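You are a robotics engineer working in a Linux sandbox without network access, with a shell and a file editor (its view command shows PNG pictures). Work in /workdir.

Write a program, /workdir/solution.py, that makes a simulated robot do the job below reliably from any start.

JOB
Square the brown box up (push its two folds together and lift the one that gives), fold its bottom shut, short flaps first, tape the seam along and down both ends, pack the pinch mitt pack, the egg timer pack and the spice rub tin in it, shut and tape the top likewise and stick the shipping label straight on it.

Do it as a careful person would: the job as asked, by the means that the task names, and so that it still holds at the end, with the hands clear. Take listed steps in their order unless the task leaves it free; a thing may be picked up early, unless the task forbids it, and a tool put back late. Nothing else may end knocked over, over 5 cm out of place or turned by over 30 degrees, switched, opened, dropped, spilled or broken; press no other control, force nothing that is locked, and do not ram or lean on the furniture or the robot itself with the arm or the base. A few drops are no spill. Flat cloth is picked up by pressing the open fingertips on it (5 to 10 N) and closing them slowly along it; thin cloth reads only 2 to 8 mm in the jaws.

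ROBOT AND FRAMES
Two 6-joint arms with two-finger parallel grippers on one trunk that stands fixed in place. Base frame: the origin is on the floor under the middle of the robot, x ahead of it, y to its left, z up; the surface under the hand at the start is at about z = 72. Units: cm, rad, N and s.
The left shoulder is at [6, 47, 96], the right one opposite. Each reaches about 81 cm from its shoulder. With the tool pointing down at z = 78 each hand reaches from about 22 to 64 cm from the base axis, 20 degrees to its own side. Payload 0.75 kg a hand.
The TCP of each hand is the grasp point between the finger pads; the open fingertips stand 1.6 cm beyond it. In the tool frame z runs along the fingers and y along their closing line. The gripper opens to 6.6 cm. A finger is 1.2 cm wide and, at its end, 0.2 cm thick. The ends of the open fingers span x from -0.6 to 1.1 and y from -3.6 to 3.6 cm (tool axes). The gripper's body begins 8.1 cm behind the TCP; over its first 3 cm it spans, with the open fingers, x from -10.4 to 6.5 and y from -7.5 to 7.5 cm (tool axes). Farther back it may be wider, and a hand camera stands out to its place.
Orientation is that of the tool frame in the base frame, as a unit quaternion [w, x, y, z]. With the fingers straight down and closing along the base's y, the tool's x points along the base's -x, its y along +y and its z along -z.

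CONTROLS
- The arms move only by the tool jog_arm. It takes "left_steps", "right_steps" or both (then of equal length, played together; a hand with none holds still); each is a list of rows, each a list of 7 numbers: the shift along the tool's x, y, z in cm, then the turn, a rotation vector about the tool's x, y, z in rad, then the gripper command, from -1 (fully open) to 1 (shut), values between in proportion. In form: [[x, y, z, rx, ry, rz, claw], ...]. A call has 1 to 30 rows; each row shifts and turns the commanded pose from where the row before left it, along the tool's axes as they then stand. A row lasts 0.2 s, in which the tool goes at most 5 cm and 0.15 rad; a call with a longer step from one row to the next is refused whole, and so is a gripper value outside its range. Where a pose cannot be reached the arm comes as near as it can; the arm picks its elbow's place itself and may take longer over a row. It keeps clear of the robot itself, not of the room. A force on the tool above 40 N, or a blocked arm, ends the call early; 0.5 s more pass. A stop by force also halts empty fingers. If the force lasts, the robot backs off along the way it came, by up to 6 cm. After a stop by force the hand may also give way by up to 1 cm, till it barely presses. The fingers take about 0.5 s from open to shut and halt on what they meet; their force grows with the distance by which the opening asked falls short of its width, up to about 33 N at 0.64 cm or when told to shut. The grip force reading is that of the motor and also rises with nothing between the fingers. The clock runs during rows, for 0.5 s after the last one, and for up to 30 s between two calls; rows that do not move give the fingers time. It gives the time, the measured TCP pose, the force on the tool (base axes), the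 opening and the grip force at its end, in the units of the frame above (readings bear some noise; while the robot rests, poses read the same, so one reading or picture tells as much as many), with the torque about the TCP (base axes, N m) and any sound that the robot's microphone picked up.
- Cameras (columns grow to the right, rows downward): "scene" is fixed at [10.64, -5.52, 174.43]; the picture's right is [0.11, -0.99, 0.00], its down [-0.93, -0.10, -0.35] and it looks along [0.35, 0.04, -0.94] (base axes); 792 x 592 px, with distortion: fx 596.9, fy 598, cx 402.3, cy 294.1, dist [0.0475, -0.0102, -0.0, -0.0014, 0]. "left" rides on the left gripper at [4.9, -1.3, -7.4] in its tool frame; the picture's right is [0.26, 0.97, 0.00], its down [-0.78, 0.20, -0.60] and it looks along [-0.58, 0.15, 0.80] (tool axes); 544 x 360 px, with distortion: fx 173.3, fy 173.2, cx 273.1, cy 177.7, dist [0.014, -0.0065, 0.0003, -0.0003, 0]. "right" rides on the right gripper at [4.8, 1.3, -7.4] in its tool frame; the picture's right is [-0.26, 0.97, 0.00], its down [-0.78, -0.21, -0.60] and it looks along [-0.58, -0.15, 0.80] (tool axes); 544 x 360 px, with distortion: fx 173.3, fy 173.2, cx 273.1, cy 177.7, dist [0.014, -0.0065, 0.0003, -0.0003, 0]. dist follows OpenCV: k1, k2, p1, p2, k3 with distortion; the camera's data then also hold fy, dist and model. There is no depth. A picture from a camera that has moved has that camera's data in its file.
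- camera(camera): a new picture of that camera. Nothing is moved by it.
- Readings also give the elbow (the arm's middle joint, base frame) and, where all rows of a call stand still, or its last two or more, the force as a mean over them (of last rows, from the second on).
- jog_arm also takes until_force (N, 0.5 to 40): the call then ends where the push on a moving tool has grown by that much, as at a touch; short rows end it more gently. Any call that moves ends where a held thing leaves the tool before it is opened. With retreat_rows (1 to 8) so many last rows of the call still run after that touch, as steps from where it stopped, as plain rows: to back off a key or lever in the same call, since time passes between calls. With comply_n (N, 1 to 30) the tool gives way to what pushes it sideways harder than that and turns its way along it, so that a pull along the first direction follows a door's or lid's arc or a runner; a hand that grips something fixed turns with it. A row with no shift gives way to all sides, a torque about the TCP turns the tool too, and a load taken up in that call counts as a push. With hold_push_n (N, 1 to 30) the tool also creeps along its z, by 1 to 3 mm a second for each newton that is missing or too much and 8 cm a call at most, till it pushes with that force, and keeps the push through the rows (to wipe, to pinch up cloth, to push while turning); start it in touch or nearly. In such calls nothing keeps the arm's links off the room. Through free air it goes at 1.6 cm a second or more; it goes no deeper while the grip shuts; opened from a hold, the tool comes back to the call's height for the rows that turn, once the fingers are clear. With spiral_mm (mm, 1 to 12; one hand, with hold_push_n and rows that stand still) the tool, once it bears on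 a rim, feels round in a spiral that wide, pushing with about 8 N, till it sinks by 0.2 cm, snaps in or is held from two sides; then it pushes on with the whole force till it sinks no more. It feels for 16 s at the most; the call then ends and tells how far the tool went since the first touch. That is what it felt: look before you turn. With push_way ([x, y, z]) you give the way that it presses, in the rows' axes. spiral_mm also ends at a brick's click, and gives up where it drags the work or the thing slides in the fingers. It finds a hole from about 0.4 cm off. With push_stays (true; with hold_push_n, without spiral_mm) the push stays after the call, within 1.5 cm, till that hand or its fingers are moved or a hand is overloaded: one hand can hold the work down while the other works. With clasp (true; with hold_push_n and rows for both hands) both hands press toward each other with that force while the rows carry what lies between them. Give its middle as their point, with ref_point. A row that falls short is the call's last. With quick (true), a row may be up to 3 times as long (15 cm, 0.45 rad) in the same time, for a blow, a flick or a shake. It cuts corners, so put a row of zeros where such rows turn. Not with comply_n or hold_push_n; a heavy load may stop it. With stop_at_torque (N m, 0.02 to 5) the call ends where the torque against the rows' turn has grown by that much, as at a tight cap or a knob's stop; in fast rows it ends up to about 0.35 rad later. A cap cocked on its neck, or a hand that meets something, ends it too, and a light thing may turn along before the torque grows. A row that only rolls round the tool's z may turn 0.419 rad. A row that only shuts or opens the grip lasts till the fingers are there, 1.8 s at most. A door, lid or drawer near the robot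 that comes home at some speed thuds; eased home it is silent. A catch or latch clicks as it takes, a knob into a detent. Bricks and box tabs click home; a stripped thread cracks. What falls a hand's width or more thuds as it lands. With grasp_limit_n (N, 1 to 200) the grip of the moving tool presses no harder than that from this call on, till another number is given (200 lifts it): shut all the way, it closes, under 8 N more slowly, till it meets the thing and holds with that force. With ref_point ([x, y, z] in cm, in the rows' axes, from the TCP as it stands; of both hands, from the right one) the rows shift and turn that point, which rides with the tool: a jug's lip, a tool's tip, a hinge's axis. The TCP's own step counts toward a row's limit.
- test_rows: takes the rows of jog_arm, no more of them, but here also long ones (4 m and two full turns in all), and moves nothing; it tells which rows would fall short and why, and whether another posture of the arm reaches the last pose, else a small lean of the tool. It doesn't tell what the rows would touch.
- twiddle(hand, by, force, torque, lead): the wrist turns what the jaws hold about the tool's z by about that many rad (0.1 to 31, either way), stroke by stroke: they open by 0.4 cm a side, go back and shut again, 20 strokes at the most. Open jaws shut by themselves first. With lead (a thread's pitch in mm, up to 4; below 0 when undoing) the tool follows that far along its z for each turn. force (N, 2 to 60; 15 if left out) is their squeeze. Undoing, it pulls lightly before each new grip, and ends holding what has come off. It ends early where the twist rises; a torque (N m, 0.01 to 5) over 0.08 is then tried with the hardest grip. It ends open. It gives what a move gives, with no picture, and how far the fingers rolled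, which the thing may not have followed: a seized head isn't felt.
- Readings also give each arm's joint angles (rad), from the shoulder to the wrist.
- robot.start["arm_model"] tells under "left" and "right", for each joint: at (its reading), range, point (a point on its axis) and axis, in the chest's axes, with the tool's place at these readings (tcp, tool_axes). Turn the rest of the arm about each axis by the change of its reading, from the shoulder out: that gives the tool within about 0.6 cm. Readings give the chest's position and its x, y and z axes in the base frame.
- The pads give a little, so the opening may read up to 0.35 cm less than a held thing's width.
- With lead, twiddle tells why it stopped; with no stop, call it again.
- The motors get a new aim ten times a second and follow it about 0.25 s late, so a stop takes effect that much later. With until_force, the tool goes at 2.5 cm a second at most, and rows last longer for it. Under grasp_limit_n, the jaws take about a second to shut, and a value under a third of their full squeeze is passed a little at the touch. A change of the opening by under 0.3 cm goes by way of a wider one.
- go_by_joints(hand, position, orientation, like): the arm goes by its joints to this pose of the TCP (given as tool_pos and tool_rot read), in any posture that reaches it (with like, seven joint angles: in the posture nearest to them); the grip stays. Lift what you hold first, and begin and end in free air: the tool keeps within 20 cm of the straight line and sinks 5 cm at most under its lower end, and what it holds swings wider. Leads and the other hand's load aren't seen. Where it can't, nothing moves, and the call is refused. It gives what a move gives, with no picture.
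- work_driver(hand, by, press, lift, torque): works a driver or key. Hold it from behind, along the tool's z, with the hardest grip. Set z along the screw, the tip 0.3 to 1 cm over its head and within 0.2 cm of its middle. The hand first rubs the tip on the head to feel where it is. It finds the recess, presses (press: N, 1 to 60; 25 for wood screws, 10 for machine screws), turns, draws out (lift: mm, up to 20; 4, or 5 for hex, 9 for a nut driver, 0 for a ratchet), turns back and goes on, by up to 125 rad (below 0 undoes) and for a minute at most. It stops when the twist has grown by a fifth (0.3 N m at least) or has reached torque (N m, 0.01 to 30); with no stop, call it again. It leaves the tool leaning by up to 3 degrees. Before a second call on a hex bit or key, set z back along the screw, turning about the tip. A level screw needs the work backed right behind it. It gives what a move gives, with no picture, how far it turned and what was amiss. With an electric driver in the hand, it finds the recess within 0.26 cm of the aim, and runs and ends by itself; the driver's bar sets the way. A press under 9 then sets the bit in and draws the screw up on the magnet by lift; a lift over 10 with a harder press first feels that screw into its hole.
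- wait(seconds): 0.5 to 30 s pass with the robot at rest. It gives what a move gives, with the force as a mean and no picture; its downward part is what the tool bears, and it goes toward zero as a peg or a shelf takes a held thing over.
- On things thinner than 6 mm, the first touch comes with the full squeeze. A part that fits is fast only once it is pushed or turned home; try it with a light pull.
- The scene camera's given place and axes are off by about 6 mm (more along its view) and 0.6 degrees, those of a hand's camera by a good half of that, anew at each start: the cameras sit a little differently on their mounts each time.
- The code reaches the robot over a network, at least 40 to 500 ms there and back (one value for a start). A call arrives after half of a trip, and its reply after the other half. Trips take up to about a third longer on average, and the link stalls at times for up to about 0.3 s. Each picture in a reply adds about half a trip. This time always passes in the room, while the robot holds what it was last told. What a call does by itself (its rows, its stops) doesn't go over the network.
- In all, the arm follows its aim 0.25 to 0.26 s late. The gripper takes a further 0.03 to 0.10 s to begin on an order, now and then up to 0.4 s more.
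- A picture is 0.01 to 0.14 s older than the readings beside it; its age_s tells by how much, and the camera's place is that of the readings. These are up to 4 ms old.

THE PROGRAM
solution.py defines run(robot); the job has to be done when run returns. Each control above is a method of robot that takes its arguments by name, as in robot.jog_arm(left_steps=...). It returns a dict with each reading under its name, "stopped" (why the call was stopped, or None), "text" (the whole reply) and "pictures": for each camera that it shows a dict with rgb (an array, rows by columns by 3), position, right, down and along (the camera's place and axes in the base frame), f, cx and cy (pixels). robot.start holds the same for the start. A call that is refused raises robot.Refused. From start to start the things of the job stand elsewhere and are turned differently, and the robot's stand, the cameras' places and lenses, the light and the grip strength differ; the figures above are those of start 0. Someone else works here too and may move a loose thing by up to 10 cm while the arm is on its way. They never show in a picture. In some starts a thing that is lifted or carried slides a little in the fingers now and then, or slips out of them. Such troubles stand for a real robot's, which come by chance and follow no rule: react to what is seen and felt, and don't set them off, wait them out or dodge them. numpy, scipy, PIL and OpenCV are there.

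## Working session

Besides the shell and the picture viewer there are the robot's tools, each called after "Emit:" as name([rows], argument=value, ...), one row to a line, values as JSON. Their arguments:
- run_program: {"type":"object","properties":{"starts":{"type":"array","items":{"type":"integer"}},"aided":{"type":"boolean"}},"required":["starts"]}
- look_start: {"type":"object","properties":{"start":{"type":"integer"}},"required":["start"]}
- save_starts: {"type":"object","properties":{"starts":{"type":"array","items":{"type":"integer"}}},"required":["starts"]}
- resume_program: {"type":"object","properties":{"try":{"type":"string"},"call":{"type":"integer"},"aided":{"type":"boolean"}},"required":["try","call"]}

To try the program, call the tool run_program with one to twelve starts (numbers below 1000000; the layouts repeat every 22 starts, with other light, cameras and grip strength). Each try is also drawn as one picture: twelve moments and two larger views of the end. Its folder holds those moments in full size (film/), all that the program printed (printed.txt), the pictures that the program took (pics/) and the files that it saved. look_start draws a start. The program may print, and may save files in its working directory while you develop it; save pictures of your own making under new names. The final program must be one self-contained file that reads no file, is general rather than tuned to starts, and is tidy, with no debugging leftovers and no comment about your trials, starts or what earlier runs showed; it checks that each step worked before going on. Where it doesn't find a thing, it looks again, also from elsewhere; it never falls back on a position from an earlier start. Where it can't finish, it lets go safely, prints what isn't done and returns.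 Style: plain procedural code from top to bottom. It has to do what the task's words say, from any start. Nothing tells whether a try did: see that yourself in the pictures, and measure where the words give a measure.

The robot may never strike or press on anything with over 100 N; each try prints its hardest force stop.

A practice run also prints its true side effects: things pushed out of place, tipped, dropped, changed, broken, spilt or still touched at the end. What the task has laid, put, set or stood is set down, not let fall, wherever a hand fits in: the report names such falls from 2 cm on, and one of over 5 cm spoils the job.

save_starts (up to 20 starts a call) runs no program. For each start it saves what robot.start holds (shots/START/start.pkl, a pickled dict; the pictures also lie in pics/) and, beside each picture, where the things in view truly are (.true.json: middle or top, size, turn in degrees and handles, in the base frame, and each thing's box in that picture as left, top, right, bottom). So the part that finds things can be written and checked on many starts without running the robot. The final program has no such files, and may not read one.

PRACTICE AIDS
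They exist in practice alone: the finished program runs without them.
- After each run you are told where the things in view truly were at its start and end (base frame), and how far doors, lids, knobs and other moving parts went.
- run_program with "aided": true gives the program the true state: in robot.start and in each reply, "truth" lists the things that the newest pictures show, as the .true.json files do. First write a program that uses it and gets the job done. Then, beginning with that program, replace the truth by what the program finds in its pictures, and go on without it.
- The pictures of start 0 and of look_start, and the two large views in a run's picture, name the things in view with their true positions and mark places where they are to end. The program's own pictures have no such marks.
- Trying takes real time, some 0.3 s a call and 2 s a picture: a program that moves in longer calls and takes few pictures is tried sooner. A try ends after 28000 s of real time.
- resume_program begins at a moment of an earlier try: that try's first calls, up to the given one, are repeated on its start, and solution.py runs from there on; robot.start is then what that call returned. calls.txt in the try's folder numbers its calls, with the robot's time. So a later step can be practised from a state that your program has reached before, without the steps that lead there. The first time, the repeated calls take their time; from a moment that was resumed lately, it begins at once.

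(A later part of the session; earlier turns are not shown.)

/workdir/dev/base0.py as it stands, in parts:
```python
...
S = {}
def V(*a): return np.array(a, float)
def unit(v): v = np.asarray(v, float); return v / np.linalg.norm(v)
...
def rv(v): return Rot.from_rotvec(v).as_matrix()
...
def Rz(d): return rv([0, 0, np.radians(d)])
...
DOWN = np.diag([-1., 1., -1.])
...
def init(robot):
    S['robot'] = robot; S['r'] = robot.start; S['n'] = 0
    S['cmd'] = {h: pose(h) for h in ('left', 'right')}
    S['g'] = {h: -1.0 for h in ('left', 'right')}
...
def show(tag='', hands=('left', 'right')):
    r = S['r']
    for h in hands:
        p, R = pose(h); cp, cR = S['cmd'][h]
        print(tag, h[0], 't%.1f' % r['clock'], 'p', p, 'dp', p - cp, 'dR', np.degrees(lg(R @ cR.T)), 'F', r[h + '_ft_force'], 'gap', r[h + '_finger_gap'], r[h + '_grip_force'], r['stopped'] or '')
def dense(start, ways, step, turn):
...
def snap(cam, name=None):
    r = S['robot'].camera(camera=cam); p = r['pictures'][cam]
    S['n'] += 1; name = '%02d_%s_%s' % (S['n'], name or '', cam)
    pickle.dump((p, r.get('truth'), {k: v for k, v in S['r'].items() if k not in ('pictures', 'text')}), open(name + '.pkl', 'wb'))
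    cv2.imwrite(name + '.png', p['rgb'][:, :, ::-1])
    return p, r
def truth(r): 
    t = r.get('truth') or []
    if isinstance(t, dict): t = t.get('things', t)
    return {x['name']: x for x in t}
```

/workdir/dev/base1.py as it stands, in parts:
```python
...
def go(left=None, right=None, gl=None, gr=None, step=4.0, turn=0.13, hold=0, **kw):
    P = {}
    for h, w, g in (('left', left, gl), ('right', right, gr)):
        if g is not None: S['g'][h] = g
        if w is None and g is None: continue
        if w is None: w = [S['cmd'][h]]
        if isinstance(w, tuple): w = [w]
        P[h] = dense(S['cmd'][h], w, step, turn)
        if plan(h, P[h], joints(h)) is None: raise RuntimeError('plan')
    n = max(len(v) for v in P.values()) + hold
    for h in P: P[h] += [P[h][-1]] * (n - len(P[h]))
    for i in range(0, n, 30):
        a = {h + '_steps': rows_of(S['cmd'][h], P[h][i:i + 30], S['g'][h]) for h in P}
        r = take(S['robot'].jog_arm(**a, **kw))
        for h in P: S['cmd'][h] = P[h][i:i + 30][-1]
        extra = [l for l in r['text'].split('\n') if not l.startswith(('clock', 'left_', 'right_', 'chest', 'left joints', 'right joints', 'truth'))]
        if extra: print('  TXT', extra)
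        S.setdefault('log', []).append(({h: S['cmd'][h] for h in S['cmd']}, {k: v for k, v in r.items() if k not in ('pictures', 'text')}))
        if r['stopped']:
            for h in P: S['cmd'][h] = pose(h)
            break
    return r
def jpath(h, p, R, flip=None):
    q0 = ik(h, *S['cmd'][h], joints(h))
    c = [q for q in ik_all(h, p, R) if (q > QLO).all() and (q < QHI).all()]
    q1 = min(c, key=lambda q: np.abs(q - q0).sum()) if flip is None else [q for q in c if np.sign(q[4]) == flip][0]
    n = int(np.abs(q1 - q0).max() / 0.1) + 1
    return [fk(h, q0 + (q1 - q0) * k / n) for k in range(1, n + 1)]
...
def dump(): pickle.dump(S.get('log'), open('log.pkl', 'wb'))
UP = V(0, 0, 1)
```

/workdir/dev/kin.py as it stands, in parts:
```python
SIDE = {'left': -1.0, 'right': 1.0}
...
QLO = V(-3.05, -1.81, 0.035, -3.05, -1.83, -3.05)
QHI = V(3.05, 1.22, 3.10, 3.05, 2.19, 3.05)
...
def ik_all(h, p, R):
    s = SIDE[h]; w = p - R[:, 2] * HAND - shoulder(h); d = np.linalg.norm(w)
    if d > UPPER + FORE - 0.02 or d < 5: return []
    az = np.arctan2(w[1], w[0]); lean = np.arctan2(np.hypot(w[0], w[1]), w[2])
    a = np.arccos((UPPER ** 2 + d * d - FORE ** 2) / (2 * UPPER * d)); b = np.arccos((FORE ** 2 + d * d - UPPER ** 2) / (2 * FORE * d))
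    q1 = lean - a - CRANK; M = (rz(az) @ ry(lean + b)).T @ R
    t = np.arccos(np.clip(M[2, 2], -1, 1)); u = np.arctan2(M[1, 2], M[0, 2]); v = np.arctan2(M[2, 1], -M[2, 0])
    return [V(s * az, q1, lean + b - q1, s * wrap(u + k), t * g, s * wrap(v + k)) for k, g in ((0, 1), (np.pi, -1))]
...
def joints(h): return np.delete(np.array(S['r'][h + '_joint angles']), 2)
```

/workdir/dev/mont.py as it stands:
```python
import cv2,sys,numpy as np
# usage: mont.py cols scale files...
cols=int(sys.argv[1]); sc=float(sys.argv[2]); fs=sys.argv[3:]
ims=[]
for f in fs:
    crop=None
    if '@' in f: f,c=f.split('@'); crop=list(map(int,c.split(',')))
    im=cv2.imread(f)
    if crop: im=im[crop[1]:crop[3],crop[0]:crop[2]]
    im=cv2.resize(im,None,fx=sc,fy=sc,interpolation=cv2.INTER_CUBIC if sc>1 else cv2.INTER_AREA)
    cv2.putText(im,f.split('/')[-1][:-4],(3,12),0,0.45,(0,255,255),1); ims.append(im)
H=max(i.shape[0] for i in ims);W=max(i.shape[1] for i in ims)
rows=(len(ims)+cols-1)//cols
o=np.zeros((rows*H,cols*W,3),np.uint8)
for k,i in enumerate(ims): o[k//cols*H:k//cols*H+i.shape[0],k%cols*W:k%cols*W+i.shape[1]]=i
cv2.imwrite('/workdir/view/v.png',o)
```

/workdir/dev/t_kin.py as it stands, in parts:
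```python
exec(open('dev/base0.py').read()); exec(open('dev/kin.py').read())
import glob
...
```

```bash
cd /workdir; head -24 runs/006_start3/printed.txt | cut -c1-190; python3 dev/mont.py 2 1.2 runs/006_start3/0[23]*.png runs/006_start3/0[45]*.png@150,150,694,510
```

```text
above l t3.9 p [35.63  3.61 81.52] dp [0.02 0.38 0.07] dR [ 0.49 -0.02  0.26] F [-6.9, 8.8, 3.7] gap 3.03 0.0 
above r t3.9 p [ 48.5  -39.2   82.37] dp [-0.18  0.33 -0.13] dR [ 0.66  0.03 -0.26] F [-12.3, 0.0, 1.2] gap 3.0 0.0 
low l t5.8 p [35.81  3.35 76.93] dp [0.2  0.12 0.48] dR [ 0.1  -0.31  0.32] F [-2.4, 1.7, 6.0] gap 3.03 0.0 
low r t5.8 p [ 48.73 -39.21  76.91] dp [0.05 0.32 0.41] dR [ 0.78 -0.08  0.07] F [3.6, -0.4, 4.9] gap 3.0 0.0 
# low t6 bbf:0 btf:0 bw:178 ftf:0 lbf:0 ltf:0 lw:2 rbf:-0 rw:2 | ([39.9, -10.8, 72.2], -73.0, 0)
z1.5 l t8.7 p [35.68  3.47 75.11] dp [0.07 0.24 0.16] dR [ 0.32 -0.06  0.18] F [-4.2, 5.3, 5.5] gap 3.03 0.1 
z1.5 r t8.7 p [ 48.62 -39.22  75.38] dp [-0.06  0.31  0.38] dR [ 0.83  0.07 -0.33] F [-2.4, -0.5, 4.3] gap 3.0 0.1 
z0.5 l t10.1 p [35.64  3.53 74.21] dp [0.03 0.3  0.26] dR [ 0.41 -0.05 -0.23] F [-7.3, 11.5, 10.9] gap 3.04 0.3 
z0.5 r t10.1 p [ 48.58 -39.03  74.43] dp [-0.1   0.5   0.43] dR [ 0.98  0.1  -0.33] F [-3.0, 0.7, 7.6] gap 3.01 0.0 
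  TXT ['stops so far: 1, the hardest at 40 N', 'stopped in row 3 (left hand): the force on the tool passed its limit at 40 N (the readings are from after the stop); the commanded pose is now
z-0.5 l t11.5 p [35.85  3.58 74.22] dp [0. 0. 0.] dR [0. 0. 0.] F [-3.8, 5.0, 2.2] gap 3.43 0.3 stopped in row 3 (left hand): the force on the tool passed its limit at 40 N (the readings are
z-0.5 r t11.5 p [ 48.57 -38.76  73.84] dp [0. 0. 0.] dR [0. 0. 0.] F [-2.2, 0.6, 2.2] gap 3.06 1.3 stopped in row 3 (left hand): the force on the tool passed its limit at 40 N (the readings 
  TXT ['stops so far: 2, the hardest at 40 N', 'stopped in row 4 (left hand): the force on the tool passed its limit at 40 N (the readings are from after the stop); the commanded pose is now
z-1.0 l t13.0 p [35.94  3.49 74.2 ] dp [0. 0. 0.] dR [0. 0. 0.] F [-3.6, 6.5, 2.4] gap 3.43 0.1 stopped in row 4 (left hand): the force on the tool passed its limit at 40 N (the readings are
z-1.0 r t13.0 p [ 48.72 -38.75  73.79] dp [0. 0. 0.] dR [0. 0. 0.] F [1.5, 0.3, 1.8] gap 3.06 1.6 stopped in row 4 (left hand): the force on the tool passed its limit at 40 N (the readings a
  TXT ['stops so far: 3, the hardest at 40 N', 'stopped in row 6 (left hand): the force on the tool passed its limit at 40 N (the readings are from after the stop); the commanded pose is now
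push l t14.8 p [36.47  2.53 74.21] dp [0. 0. 0.] dR [0. 0. 0.] F [-4.5, 9.1, 11.5] gap 3.49 1.5 stopped in row 6 (left hand): the force on the tool passed its limit at 40 N (the readings are
push r t14.8 p [ 48.68 -38.08  73.62] dp [0. 0. 0.] dR [0. 0. 0.] F [-2.1, -0.3, 6.0] gap 3.02 0.7 stopped in row 6 (left hand): the force on the tool passed its limit at 40 N (the readings 
# push t15 bbf:0 btf:0 bw:178 lbf:0 ltf:0 lw:2 rbf:-0 rtf:-0 rw:2 | ([39.8, -10.8, 72.2], -73.0, 0)
  TXT ['stops so far: 3, the hardest at 40 N']
arc15 l t17.7 p [36.34  2.55 74.23] dp [-0.13  0.02  0.02] dR [-0.32  0.44  0.31] F [2.7, -3.2, 2.5] gap 3.24 0.8 
arc15 r t17.7 p [ 47.86 -37.14  76.7 ] dp [-0.03 -0.2  -0.69] dR [-0.11  0.29 -0.01] F [11.5, -1.2, -7.3] gap 3.02 0.0 
# arc15 t18 btf:0 bw:178 fbf:0 lbf:0 ltf:0 lw:2 rbf:-0 rtf:-0 rw:2 | ([39.8, -10.0, 72.2], -74.0, 0)
  TXT ['stops so far: 3, the hardest at 40 N'][ WARN:0@0.024] global loadsave.cpp:275 findDecoder imread_('runs/006_start3/0[45]*.png'): can't open/read file: check file path/integrity
Traceback (most recent call last):
  File "/workdir/dev/mont.py", line 9, in <module>
    if crop: im=im[crop[1]:crop[3],crop[0]:crop[2]]
                ~~^^^^^^^^^^^^^^^^^^^^^^^^^^^^^^^^^
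TypeError: 'NoneType' object is not subscriptable
```

View /workdir/view/v.png

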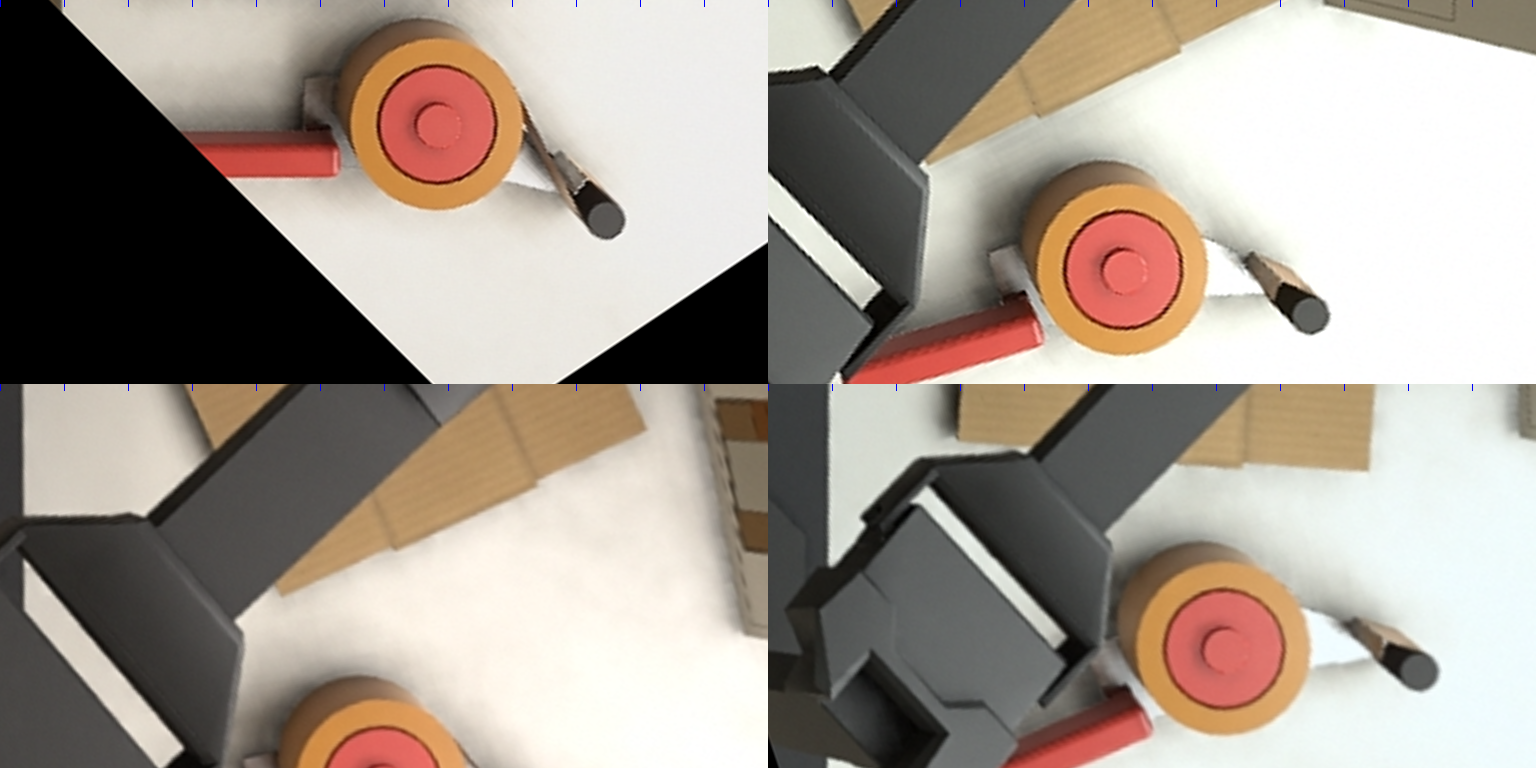

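```bash
cd /workdir; python3 - <<'E'
s=open('dev/mont.py').read()
s=s.replace("fs=sys.argv[3:]","import glob,os\nif os.path.exists('/workdir/view/v.png'): os.remove('/workdir/view/v.png')\nfs=[g+('@'+a.split('@')[1] if '@' in a else '') for a in sys.argv[3:] for g in sorted(glob.glob(a.split('@')[0]))]").replace("; import glob,os","\nimport glob,os")
open('dev/mont.py','w').write(s)
E
python3 dev/mont.py 2 1.2 runs/006_start3/0[23]*.png runs/006_start3/0[45]*.png@150,190,694,550
```

```text
(no output)
```

View /workdir/view/v.png

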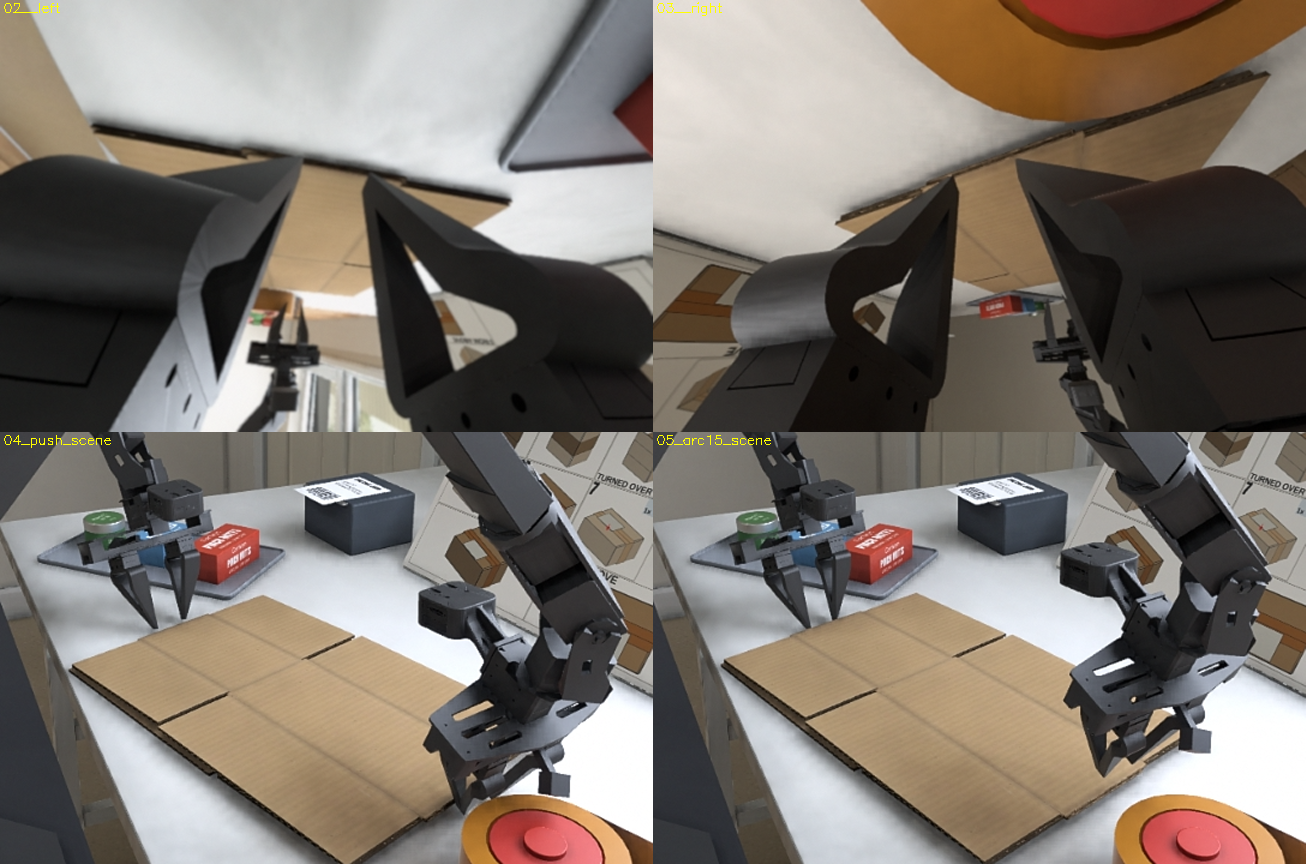

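```bash
cd /workdir; cat > dev/e3.py <<'E'
def run(robot):
    init(robot)
    b = truth(robot.start)['brown box']; o = V(*b['centre'][:2], 72.0); ex = Rz(b['yaw'])[:, 0]; ey = np.cross(UP, ex)
    c = o + ex * 8
    pickle.dump(robot.start, open('start.pkl', 'wb'))
    go(left=jpath('left', V(30, 35, 100), DOWN), right=jpath('right', V(30, -60, 100), DOWN), hold=1)
    snap('scene')
    rng = np.random.default_rng(1)
    for h in ('right', 'left'):
        s = SIDE[h]; n = 0; home = S['cmd'][h]; cand = []
        while len(cand) < 22:
            p = V(rng.uniform(28, 48), rng.uniform(-36, 8), rng.uniform(90, 104))
            R = rv(rng.normal(size=3) * V(0.6, 0.6, 0)) @ Rz(rng.uniform(-180, 180)) @ DOWN
            if R[2, 2] > 0.1: continue
            cam = p + R @ V(4.9, 1.3 * s, -7.4); al = R @ V(-0.58, -0.15 * s, 0.8); dn = R @ V(-0.78, -0.2 * s, -0.6)
            d = unit(c - cam)
            if d @ unit(al - 0.3 * dn) < np.cos(0.35): continue
            Q = [q for q in ik_all(h, p, R) if (q > QLO + .3).all() and (q < QHI - .3).all() and q[2] > 0.4 and abs(q[3]) < 1.9]
            if not Q or (p - R[:, 2] * 20)[0] > 50: continue
            cand.append((p, R, Q[0]))
        while cand:
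            q0 = joints(h); k = int(np.argmin([np.abs(x[2] - q0).sum() for x in cand])); p, R, q = cand.pop(k)
            path = jpath(h, p, R, np.sign(q[4]))
            if min(x[0][2] for x in path) < 84 or max(x[0][0] for x in path) > 56 or min(x[0][0] for x in path) < 25: print('skip'); continue
            go(**{h: path}, hold=1); show('', [h]); snap(h, 'cal')
        go(**{h: jpath(h, *home, 1)}, hold=1)
    dump()
E
python3 - <<'E'
s=open('dev/base1.py').read()
s=s.replace("'right joints', 'truth'))","'right joints', 'truth', 'stops so', 'stopped in'))")
open('dev/base1.py','w').write(s)
s=open('dev/base0.py').read()
s=s.replace("r['stopped'] or '')","(r['stopped'] or '')[:90])")
open('dev/base0.py','w').write(s)
E
cat dev/base0.py dev/kin.py dev/base1.py dev/e3.py > solution.py
```

```text
(no output)
```

Emit:
run_program(starts=[6,28,50], aided=true)

```text
start 6: the program ran to its end; ended at 184 s after 92 calls; force stops 0; side effects: none; picture: runs/007_start6/film.png
truly, at the start (base frame, cm): brown box middle [41.3, -8.5, 72.2], turned -90.0 degrees; pinch mitt pack middle [52.5, 29.0, 74.4], turned 77.0 degrees; brown box inside top [36.8, -8.5, 80.3], turned -90.0 degrees; egg timer pack middle [43.6, 30.5, 74.2], turned 81.0 degrees; spice rub tin middle [34.5, 32.0, 74.4], turned 81.0 degrees; shipping label middle [64.7, 21.0, 79.5], turned -90.0 degrees; brown box left bottom flap middle [32.6, -4.5, 72.8], turned to 0.0 degrees (shut 90.0, open 0.0); brown box front bottom flap middle [32.2, -8.5, 72.2], turned to 0.0 degrees (shut 90.0, open 0.0); brown box left wall middle [41.3, -4.5, 72.8], turned to 2.0 degrees (shut 90.0, open 0.0); prize tray middle [43.6, 30.5, 72.4], turned 81.0 degrees; brown box back bottom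 flap middle [32.2, -24.5, 73.1], turned to 0.0 degrees (shut 90.0, open 0.0); brown box left top flap middle [50.0, -4.5, 72.8], turned to 0.0 degrees (shut 90.0, open 0.0); brown box front top flap middle [50.4, -8.5, 72.2], turned to 0.0 degrees (shut 90.0, open 0.0); label feeder middle [67.3, 21.0, 75.7], turned -90.0 degrees; brown box back wall middle [41.3, -24.5, 73.1], turned to 178.0 degrees (shut 90.0, open 0.0); brown box back top flap middle [50.4, -24.5, 73.1], turned to 0.0 degrees (shut 90.0, open 0.0)
truly, at the end (base frame, cm): pinch mitt pack middle [52.5, 29.0, 74.4], turned 77.0 degrees; brown box inside top [36.8, -8.5, 80.3], turned -90.0 degrees; egg timer pack middle [43.6, 30.5, 74.2], turned 81.0 degrees; spice rub tin middle [34.5, 32.0, 74.4], turned 81.0 degrees; shipping label middle [64.7, 21.0, 79.5], turned -90.0 degrees; prize tray middle [43.6, 30.5, 72.4], turned 81.0 degrees; red tape gun middle [43.3, -45.0, 74.9], turned 0.0 degrees; brown box right bottom flap middle [32.6, -28.5, 72.5], turned to -0.0 degrees (shut 90.0, open 0.0); brown box right wall middle [41.3, -28.5, 72.5], turned to 2.0 degrees (shut 90.0, open 0.0); brown box back bottom flap middle [32.2, -24.5, 73.1], turned to 0.0 degrees (shut 90.0, open 0.0)
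truly, parts that move: brown box left bottom flap turns from 90 (shut) to 0 (open) degrees: 0 at the start, 0 to 0 on the way, 0 at the end; brown box front bottom flap turns from 90 (shut) to 0 (open) degrees: 0 at the start, 0 to 0 on the way, 0 at the end; brown box left wall turns from 90 (shut) to 0 (open) degrees: 2 at the start, 2 to 2 on the way, 2 at the end; brown box back bottom flap turns from 90 (shut) to 0 (open) degrees: 0 at the start, 0 to 0 on the way, 0 at the end; brown box left top flap turns from 90 (shut) to 0 (open) degrees: 0 at the start, 0 to 0 on the way, 0 at the end; brown box front top flap turns from 90 (shut) to 0 (open) degrees: 0 at the start, 0 to 0 on the way, 0 at the end; brown box back wall turns from 90 (shut) to 0 (open) degrees: 178 at the start, 178 to 178 on the way, 178 at the end; brown box back top flap turns from 90 (shut) to 0 (open) degrees: 0 at the start, 0 to 0 on the way, 0 at the end
 -0.11] F [11.6, 4.6, 0.4] gap 6.6 0.1 
 r t86.4 p [ 38.85 -13.83  95.92] dp [-0.3   0.21 -0.02] dR [0.56 0.43 0.2 ] F [-10.9, -12.5, -2.5] gap 6.6 0.2 
 l t100.5 p [38.36  4.81 92.37] dp [-0.17  0.4   0.  ] dR [ 0.69 -0.31  0.01] F [-10.4, 10.7, 0.7] gap 6.6 0.0 
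 l t103.0 p [39.07  5.97 98.38] dp [ 0.11 -0.02 -1.15] dR [ 1.1   0.21 -0.39] F [14.3, -12.3, -0.1] gap 6.6 0.1 
 l t105.5 p [ 34.98   4.02 102.36] dp [ 0.15 -0.06 -1.09] dR [ 1.19  0.38 -0.34] F [11.9, -12.2, 3.4] gap 6.6 0.2 
 l t108.4 p [30.18 -5.28 90.74] dp [ 0.29 -0.05  0.52] dR [ 0.23 -1.34 -0.38] F [1.5, -1.9, 5.2] gap 6.6 0.0 
 l t112.5 p [30.58 -2.35 92.8 ] dp [ 0.15  0.48 -1.76] dR [2.08 0.24 0.28] F [1.1, -2.3, -7.0] gap 6.6 0.0 
 l t118.7 p [30.48 -4.98 93.82] dp [ 0.15  0.46 -0.25] dR [ 0.94 -0.59  0.1 ] F [-4.4, 12.7, 0.5] gap 6.6 0.2 
 l t121.7 p [34.25 -1.37 99.43] dp [-0.12  0.01 -0.24] dR [ 0.3  -0.52  0.09] F [-7.2, 15.1, -4.2] gap 6.6 0.1 
 l t124.6 p [41.78  0.81 90.22] dp [0.14 0.08 0.03] dR [ 0.81 -0.45 -0.32] F [-10.0, 14.4, -0.7] gap 6.6 0.1 
 l t127.6 p [32.46 -6.65 91.22] dp [ 0.05  0.22 -1.88] dR [ 2.23 -0.21 -0.09] F [7.9, -13.7, -2.5] gap 6.6 0.1 
 l t130.2 p [37.87  2.97 99.95] dp [ 0.13 -0.12 -1.33] dR [ 1.65  0.26 -0.35] F [4.6, -8.2, -3.0] gap 6.6 0.1 
 l t133.3 p [33.36 -5.34 91.58] dp [ 0.25  0.28 -0.18] dR [ 0.99 -0.61  0.04] F [-5.4, 9.6, 0.5] gap 6.6 0.1 
 l t136.7 p [32.15  3.8  99.56] dp [ 0.25 -0.12 -1.15] dR [ 1.54 -0.16  0.24] F [13.3, -14.0, -0.1] gap 6.6 0.0 
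 l t140.5 p [39.22  5.99 92.29] dp [0.25 0.05 0.35] dR [ 0.19 -1.13 -0.41] F [0.6, -0.9, 4.3] gap 6.6 0.0 
 l t146.7 p [29.98  6.08 98.04] dp [ 0.29  0.04 -0.74] dR [1.11 0.01 0.22] F [9.6, -11.3, -1.3] gap 6.6 0.1 
 l t153.3 p [ 38.57   5.19 100.67] dp [ 0.07  0.41 -0.12] dR [ 0.7  -0.37  0.45] F [-5.4, 9.7, 0.2] gap 6.6 0.0 
 l t157.8 p [ 35.57   1.66 101.16] dp [-0.18  0.23 -0.07] dR [ 0.72 -0.58 -0.18] F [-8.5, 8.7, -1.6] gap 6.6 0.0 
 l t161.0 p [44.6   6.12 99.68] dp [-0.18  0.17 -0.08] dR [ 0.3  -0.43  0.13] F [-9.4, 10.9, -2.7] gap 6.6 0.0 
 l t163.5 p [44.89 -6.77 92.15] dp [-0.04  0.22 -0.4 ] dR [ 1.37 -0.39 -0.16] F [-11.4, 14.2, 0.3] gap 6.6 0.0 
 l t167.1 p [ 46.2   -0.63 101.64] dp [-0.07 -0.02  0.07] dR [ 0.35 -0.49 -0.37] F [-16.3, 16.9, -6.0] gap 6.6 0.1 
 l t170.8 p [32.14 -8.03 99.79] dp [-0.08 -0.06 -0.37] dR [ 0.51 -0.62 -0.19] F [-0.6, -2.2, 1.9] gap 6.6 0.1 
 l t174.3 p [33.77 -7.34 99.43] dp [ 0.24 -0.07 -1.73] dR [ 2.37 -0.2   0.23] F [6.6, -27.5, 0.5] gap 6.6 0.0 
skip

start 28: the program ran to its end; ended at 141 s after 92 calls; force stops 0; side effects: none; picture: runs/007_start28/film.png
truly, at the start (base frame, cm): brown box middle [41.3, -8.5, 72.2], turned -90.0 degrees; pinch mitt pack middle [52.5, 29.0, 74.4], turned 77.0 degrees; brown box inside top [36.8, -8.5, 80.3], turned -90.0 degrees; egg timer pack middle [43.6, 30.5, 74.2], turned 81.0 degrees; spice rub tin middle [34.5, 32.0, 74.4], turned 81.0 degrees; shipping label middle [64.7, 21.0, 79.5], turned -90.0 degrees; brown box left bottom flap middle [32.6, -4.5, 72.8], turned to 0.0 degrees (shut 90.0, open 0.0); brown box front bottom flap middle [32.2, -8.5, 72.2], turned to 0.0 degrees (shut 90.0, open 0.0); brown box left wall middle [41.3, -4.5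, 72.8], turned to 2.0 degrees (shut 90.0, open 0.0); prize tray middle [43.6, 30.5, 72.4], turned 81.0 degrees; brown box back bottom flap middle [32.2, -24.5, 73.1], turned to 0.0 degrees (shut 90.0, open 0.0); brown box left top flap middle [50.0, -4.5, 72.8], turned to 0.0 degrees (shut 90.0, open 0.0); brown box front top flap middle [50.4, -8.5, 72.2], turned to 0.0 degrees (shut 90.0, open 0.0); brown box back wall middle [41.3, -24.5, 73.1], turned to 178.0 degrees (shut 90.0, open 0.0); label feeder middle [67.3, 21.0, 75.7], turned -90.0 degrees; brown box back top flap middle [50.4, -24.5, 73.1], turned to 0.0 degrees (shut 90.0, open 0.0)
truly, at the end (base frame, cm): pinch mitt pack middle [52.5, 29.0, 74.4], turned 77.0 degrees; brown box inside top [36.8, -8.5, 80.3], turned -90.0 degrees; egg timer pack middle [43.6, 30.5, 74.2], turned 81.0 degrees; spice rub tin middle [34.5, 32.0, 74.4], turned 81.0 degrees; shipping label middle [64.7, 21.0, 79.5], turned -90.0 degrees; prize tray middle [43.6, 30.5, 72.4], turned 81.0 degrees; red tape gun middle [43.3, -45.0, 74.9], turned 0.0 degrees; brown box right bottom flap middle [32.6, -28.5, 72.5], turned to -0.0 degrees (shut 90.0, open 0.0); brown box right wall middle [41.3, -28.5, 72.5], turned to 2.0 degrees (shut 90.0, open 0.0); brown box back bottom flap middle [32.2, -24.5, 73.1], turned to 0.0 degrees (shut 90.0, open 0.0)
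truly, parts that move: brown box left bottom flap turns from 90 (shut) to 0 (open) degrees: 0 at the start, 0 to 0 on the way, 0 at the end; brown box front bottom flap turns from 90 (shut) to 0 (open) degrees: 0 at the start, 0 to 0 on the way, 0 at the end; brown box left wall turns from 90 (shut) to 0 (open) degrees: 2 at the start, 2 to 2 on the way, 2 at the end; brown box back bottom flap turns from 90 (shut) to 0 (open) degrees: 0 at the start, 0 to 0 on the way, 0 at the end; brown box left top flap turns from 90 (shut) to 0 (open) degrees: 0 at the start, 0 to 0 on the way, 0 at the end; brown box front top flap turns from 90 (shut) to 0 (open) degrees: 0 at the start, 0 to 0 on the way, 0 at the end; brown box back wall turns from 90 (shut) to 0 (open) degrees: 178 at the start, 178 to 178 on the way, 178 at the end; brown box back top flap turns from 90 (shut) to 0 (open) degrees: 0 at the start, 0 to 0 on the way, 0 at the end
, -1.6] gap 6.62 0.1 
 r t64.8 p [ 38.85 -13.94  96.21] dp [-0.3   0.1   0.27] dR [ 0.65  0.52 -0.05] F [-11.0, -12.6, -3.8] gap 6.62 0.0 
 l t77.2 p [38.42  4.8  91.97] dp [-0.11  0.39 -0.4 ] dR [ 1.16 -0.31 -0.04] F [-9.6, 11.0, -0.4] gap 6.56 0.0 
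 l t78.9 p [39.16  5.85 98.16] dp [ 0.2  -0.14 -1.37] dR [ 1.29  0.21 -0.06] F [6.4, -6.7, -3.4] gap 6.56 0.1 
 l t80.1 p [ 35.     3.91 102.34] dp [ 0.17 -0.17 -1.11] dR [ 1.4   0.55 -0.27] F [12.6, -14.0, 2.9] gap 6.56 0.1 
 l t82.1 p [29.89 -5.28 90.19] dp [ 0.   -0.05 -0.03] dR [ 0.28 -0.79 -0.36] F [1.2, -2.6, 4.0] gap 6.56 0.0 
 l t85.2 p [30.4  -2.43 92.61] dp [-0.03  0.4  -1.95] dR [2.21 0.48 0.27] F [2.2, -1.7, -7.5] gap 6.56 0.1 
 l t90.4 p [30.43 -5.14 93.81] dp [ 0.1   0.3  -0.26] dR [ 0.99 -0.64 -0.15] F [-3.5, 8.0, 1.3] gap 6.56 0.1 
 l t92.5 p [34.3  -1.26 99.42] dp [-0.07  0.12 -0.25] dR [ 0.87 -0.33 -0.07] F [-7.3, 15.8, -4.6] gap 6.56 0.0 
 l t94.5 p [41.79  0.96 90.13] dp [ 0.15  0.23 -0.06] dR [ 0.95 -0.48 -0.05] F [-12.4, 17.5, -2.2] gap 6.56 0.0 
 l t96.6 p [32.66 -6.67 91.21] dp [ 0.25  0.2  -1.89] dR [ 2.12  0.11 -0.25] F [12.3, -22.3, -1.4] gap 6.56 0.1 
 l t98.2 p [37.86  2.78 99.89] dp [ 0.12 -0.31 -1.39] dR [ 1.25  0.2  -0.42] F [10.7, -19.8, 1.8] gap 6.56 0.0 
 l t100.5 p [33.35 -5.17 91.36] dp [ 0.24  0.45 -0.4 ] dR [ 1.18 -0.33 -0.22] F [-5.9, 12.4, -0.5] gap 6.56 0.1 
 l t102.9 p [32.28  3.89 99.5 ] dp [ 0.38 -0.03 -1.21] dR [ 1.69  0.21 -0.04] F [9.4, -9.6, -1.5] gap 6.56 0.1 
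 l t105.8 p [39.08  5.97 92.21] dp [0.11 0.03 0.27] dR [ 0.67 -0.78 -0.19] F [-4.8, 3.1, 3.1] gap 6.56 0.0 
 l t111.0 p [30.    6.1  97.96] dp [ 0.31  0.06 -0.82] dR [1.12 0.5  0.14] F [9.2, -10.5, -1.1] gap 6.56 0.0 
 l t116.7 p [ 38.5    5.24 100.44] dp [-0.    0.46 -0.35] dR [ 0.75 -0.04  0.6 ] F [-6.1, 9.2, -0.3] gap 6.56 0.1 
 l t120.3 p [ 35.59   1.66 101.02] dp [-0.16  0.23 -0.21] dR [ 0.8  -0.32 -0.15] F [-8.3, 8.9, -1.6] gap 6.56 0.1 
 l t122.5 p [44.57  6.06 99.76] dp [-0.21  0.11  0.  ] dR [ 0.46 -0.21  0.14] F [-10.5, 10.9, -4.0] gap 6.56 0.0 
 l t124.2 p [44.96 -6.63 92.27] dp [ 0.03  0.36 -0.28] dR [ 1.2  -0.13 -0.28] F [-11.5, 14.1, 0.8] gap 6.56 0.0 
 l t126.8 p [ 46.25  -0.67 101.27] dp [-0.02 -0.06 -0.3 ] dR [ 0.73 -0.63 -0.31] F [-2.2, 3.2, -0.4] gap 6.56 0.1 
 l t129.5 p [32.09 -8.13 99.56] dp [-0.13 -0.16 -0.6 ] dR [ 0.85 -0.17 -0.07] F [-2.4, 10.4, -2.6] gap 6.56 0.1 
 l t131.9 p [33.78 -7.37 99.19] dp [ 0.25 -0.1  -1.97] dR [ 2.29 -0.13  0.07] F [5.9, -28.5, 0.8] gap 6.56 0.0 
skip

start 50: the program ran to its end; ended at 141 s after 92 calls; force stops 0; side effects: none; picture: runs/007_start50/film.png
truly, at the start (base frame, cm): brown box middle [41.3, -8.5, 72.2], turned -90.0 degrees; pinch mitt pack middle [52.5, 29.1, 74.4], turned 77.0 degrees; brown box inside top [36.8, -8.5, 80.3], turned -90.0 degrees; egg timer pack middle [43.6, 30.5, 74.2], turned 81.0 degrees; spice rub tin middle [34.5, 32.0, 74.4], turned 81.0 degrees; shipping label middle [64.7, 21.0, 79.5], turned -90.0 degrees; brown box left bottom flap middle [32.6, -4.5, 72.8], turned to 0.0 degrees (shut 90.0, open 0.0); brown box front bottom flap middle [32.2, -8.5, 72.2], turned to 0.0 degrees (shut 90.0, open 0.0); brown box left wall middle [41.3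, -4.5, 72.8], turned to 2.0 degrees (shut 90.0, open 0.0); brown box back bottom flap middle [32.2, -24.5, 73.1], turned to 0.0 degrees (shut 90.0, open 0.0); brown box back wall middle [41.3, -24.5, 73.1], turned to 178.0 degrees (shut 90.0, open 0.0); brown box left top flap middle [50.0, -4.5, 72.8], turned to 0.0 degrees (shut 90.0, open 0.0); prize tray middle [43.6, 30.5, 72.4], turned 81.0 degrees; brown box front top flap middle [50.4, -8.5, 72.2], turned to 0.0 degrees (shut 90.0, open 0.0); brown box back top flap middle [50.4, -24.5, 73.1], turned to 0.0 degrees (shut 90.0, open 0.0); label feeder middle [67.3, 21.0, 75.7], turned -90.0 degrees
truly, at the end (base frame, cm): brown box middle [41.3, -8.5, 72.2], turned -90.0 degrees; pinch mitt pack middle [52.5, 29.1, 74.4], turned 77.0 degrees; brown box inside top [36.8, -8.5, 80.3], turned -90.0 degrees; egg timer pack middle [43.6, 30.5, 74.2], turned 81.0 degrees; spice rub tin middle [34.5, 32.0, 74.4], turned 81.0 degrees; shipping label middle [64.7, 21.0, 79.5], turned -90.0 degrees; prize tray middle [43.6, 30.5, 72.4], turned 81.0 degrees; red tape gun middle [43.3, -45.0, 74.9], turned 0.0 degrees; brown box right bottom flap middle [32.6, -28.5, 72.5], turned to -0.0 degrees (shut 90.0, open 0.0); brown box right wall middle [41.3, -28.5, 72.5], turned to 2.0 degrees (shut 90.0, open 0.0); brown box back bottom flap middle [32.2, -24.5, 73.1], turned to 0.0 degrees (shut 90.0, open 0.0)
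truly, parts that move: brown box left bottom flap turns from 90 (shut) to 0 (open) degrees: 0 at the start, 0 to 0 on the way, 0 at the end; brown box front bottom flap turns from 90 (shut) to 0 (open) degrees: 0 at the start, 0 to 0 on the way, 0 at the end; brown box left wall turns from 90 (shut) to 0 (open) degrees: 2 at the start, 2 to 2 on the way, 2 at the end; brown box back bottom flap turns from 90 (shut) to 0 (open) degrees: 0 at the start, 0 to 0 on the way, 0 at the end; brown box back wall turns from 90 (shut) to 0 (open) degrees: 178 at the start, 178 to 178 on the way, 178 at the end; brown box left top flap turns from 90 (shut) to 0 (open) degrees: 0 at the start, 0 to 0 on the way, 0 at the end; brown box front top flap turns from 90 (shut) to 0 (open) degrees: 0 at the start, 0 to 0 on the way, 0 at the end; brown box back top flap turns from 90 (shut) to 0 (open) degrees: 0 at the start, 0 to 0 on the way, 0 at the end
, 2.8, -0.2] gap 6.59 0.0 
 r t64.5 p [ 38.9  -13.95  96.2 ] dp [-0.25  0.09  0.26] dR [ 0.42 -0.12 -0.06] F [-10.0, -13.0, -3.2] gap 6.59 0.0 
 l t77.0 p [38.43  4.43 92.22] dp [-0.1   0.02 -0.15] dR [ 0.55  0.04 -0.04] F [-11.6, 10.2, -0.4] gap 6.59 0.0 
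 l t78.6 p [39.04  5.85 98.16] dp [ 0.08 -0.14 -1.37] dR [ 1.34  0.78 -0.31] F [6.7, -5.6, -4.3] gap 6.59 0.1 
 l t79.9 p [ 34.95   3.88 102.53] dp [ 0.12 -0.2  -0.92] dR [ 1.03  0.64 -0.15] F [8.8, -10.0, 1.3] gap 6.59 0.2 
 l t82.0 p [30.11 -5.3  90.6 ] dp [ 0.22 -0.07  0.38] dR [-0.   -1.01 -0.22] F [2.3, -1.1, 4.7] gap 6.59 0.1 
 l t85.0 p [30.55 -2.56 92.9 ] dp [ 0.12  0.27 -1.66] dR [1.97 0.51 0.34] F [1.0, -1.0, -6.8] gap 6.59 0.1 
 l t90.3 p [30.52 -5.15 93.96] dp [ 0.19  0.29 -0.11] dR [ 0.75 -0.48  0.3 ] F [-4.0, 10.3, 0.7] gap 6.59 0.0 
 l t92.4 p [34.33 -1.27 99.58] dp [-0.04  0.11 -0.09] dR [0.18 0.05 0.13] F [-6.8, 14.1, -4.5] gap 6.59 0.0 
 l t94.5 p [41.72  0.99 90.26] dp [0.08 0.26 0.07] dR [ 0.55 -0.05 -0.04] F [-9.8, 12.9, 0.7] gap 6.59 0.1 
 l t96.5 p [32.6  -6.78 91.55] dp [ 0.19  0.09 -1.55] dR [ 2.06  0.2  -0.27] F [10.5, -21.4, -1.4] gap 6.59 0.1 
 l t98.2 p [ 37.86   2.83 100.11] dp [ 0.12 -0.26 -1.17] dR [ 1.25  0.36 -0.42] F [10.8, -18.8, 2.1] gap 6.59 0.0 
 l t100.5 p [33.3  -5.34 91.7 ] dp [ 0.19  0.28 -0.06] dR [ 0.75 -0.34  0.  ] F [-8.9, 19.8, -2.4] gap 6.59 0.1 
 l t102.9 p [32.21  3.8  99.68] dp [ 0.31 -0.12 -1.03] dR [1.32 0.23 0.25] F [12.4, -13.8, 0.8] gap 6.59 0.1 
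 l t105.8 p [39.15  5.88 92.42] dp [ 0.18 -0.06  0.48] dR [ 0.26 -0.83 -0.3 ] F [1.8, -0.4, 4.4] gap 6.59 0.0 
 l t111.1 p [29.88  6.03 98.06] dp [ 0.19 -0.01 -0.72] dR [0.94 0.31 0.11] F [9.8, -10.0, -0.6] gap 6.59 0.0 
 l t116.8 p [ 38.42   5.12 100.68] dp [-0.08  0.34 -0.11] dR [ 0.78 -0.2   0.16] F [-5.7, 8.9, 0.0] gap 6.59 0.0 
 l t120.5 p [ 35.54   1.49 101.23] dp [-0.21  0.06 -0.  ] dR [ 0.45 -0.28 -0.58] F [-3.8, 4.3, 1.8] gap 6.59 0.1 
 l t122.8 p [44.6   6.01 99.78] dp [-0.18  0.06  0.02] dR [ 0.22  0.29 -0.  ] F [-9.9, 11.2, -3.2] gap 6.59 0.1 
 l t124.5 p [44.8  -6.8  92.52] dp [-0.13  0.19 -0.03] dR [ 0.8   0.02 -0.04] F [-10.5, 13.2, -0.7] gap 6.59 0.1 
 l t127.4 p [ 46.22  -0.62 101.61] dp [-0.05 -0.01  0.04] dR [ 0.59 -0.04 -0.2 ] F [-15.3, 16.0, -6.2] gap 6.59 0.0 
 l t130.1 p [ 32.13  -8.25 100.29] dp [-0.09 -0.28  0.13] dR [-0.23 -0.08 -0.09] F [0.7, -2.3, 3.5] gap 6.59 0.1 
 l t132.6 p [33.78 -7.47 99.52] dp [ 0.25 -0.2  -1.64] dR [2.04 0.22 0.16] F [6.5, -27.8, 1.2] gap 6.59 0.1 
skip
```

```bash
cd /workdir; cat > dev/vis0.py <<'E'
def proj(c, P):
    d = np.asarray(P, float) - c['position']; z = np.maximum(d @ c['along'], 1e-3); x = np.clip(d @ c['right'] / z, -2.2, 2.2); y = np.clip(d @ c['down'] / z, -2.2, 2.2)
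    k1, k2, p1, p2, k3 = c['dist']; r2 = x * x + y * y; q = np.minimum(r2, 3.8); f = 1 + k1 * q + k2 * q * q
    return np.stack([c['cx'] + c['f'] * (x * f + 2 * p1 * x * y + p2 * (r2 + 2 * x * x)), c['cy'] + c['fy'] * (y * f + p1 * (r2 + 2 * y * y) + 2 * p2 * x * y)], -1)
def rays(c, uv):
    K = np.array([[c['f'], 0, c['cx']], [0, c['fy'], c['cy']], [0, 0, 1.0]])
    n = cv2.undistortPoints(np.asarray(uv, float).reshape(-1, 1, 2), K, np.asarray(c['dist'], float)).reshape(-1, 2)
    return n[:, :1] * c['right'] + n[:, 1:] * c['down'] + c['along']
def onplane(c, uv, z):
    d = rays(c, uv); return c['position'] + d * ((z - c['position'][2]) / d[:, 2])[:, None]
def moved(c, dp, w, about):
    R = rv(w); o = dict(c); o['position'] = about + dp + R @ (c['position'] - about)
    for k in ('right', 'down', 'along'): o[k] = R @ c[k]
    return o
def sample(img, uv):
    m = np.asarray(uv, np.float32); return cv2.remap(img, m[..., 0], m[..., 1], cv2.INTER_LINEAR)
E
cat > dev/t2.py <<'E'
for f in ('base0','kin','vis0'): exec(open(f'dev/{f}.py').read())
c,t,r=pickle.load(open('runs/007_start6/01__scene.pkl','rb'))
print(c['position'])
u,v=np.meshgrid(np.arange(-14,30,1/24),np.arange(15,-15,-1/24))
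P=np.stack([41.3+v,-8.5-u,u*0+73.2],-1); im=cv2.remap(c['rgb'][:,:,::-1].copy(),*np.moveaxis(proj(c,P).astype(np.float32),-1,0),cv2.INTER_CUBIC)
cv2.imwrite('view/a.png',im)
E
python3 dev/t2.py; python3 dev/mont.py 4 0.62 'runs/007_start6/[0-3][258]_cal*.png'; python3 -c "
import cv2,numpy as np
a=cv2.imread('view/a.png');b=cv2.imread('view/v.png');W=max(a.shape[1],b.shape[1])
cv2.imwrite('view/v.png',np.vstack([np.pad(x,((0,0),(0,W-x.shape[1]),(0,0))) for x in (a,b)]))"
```

```text
[ 21.99  -9.77 178.05]
```

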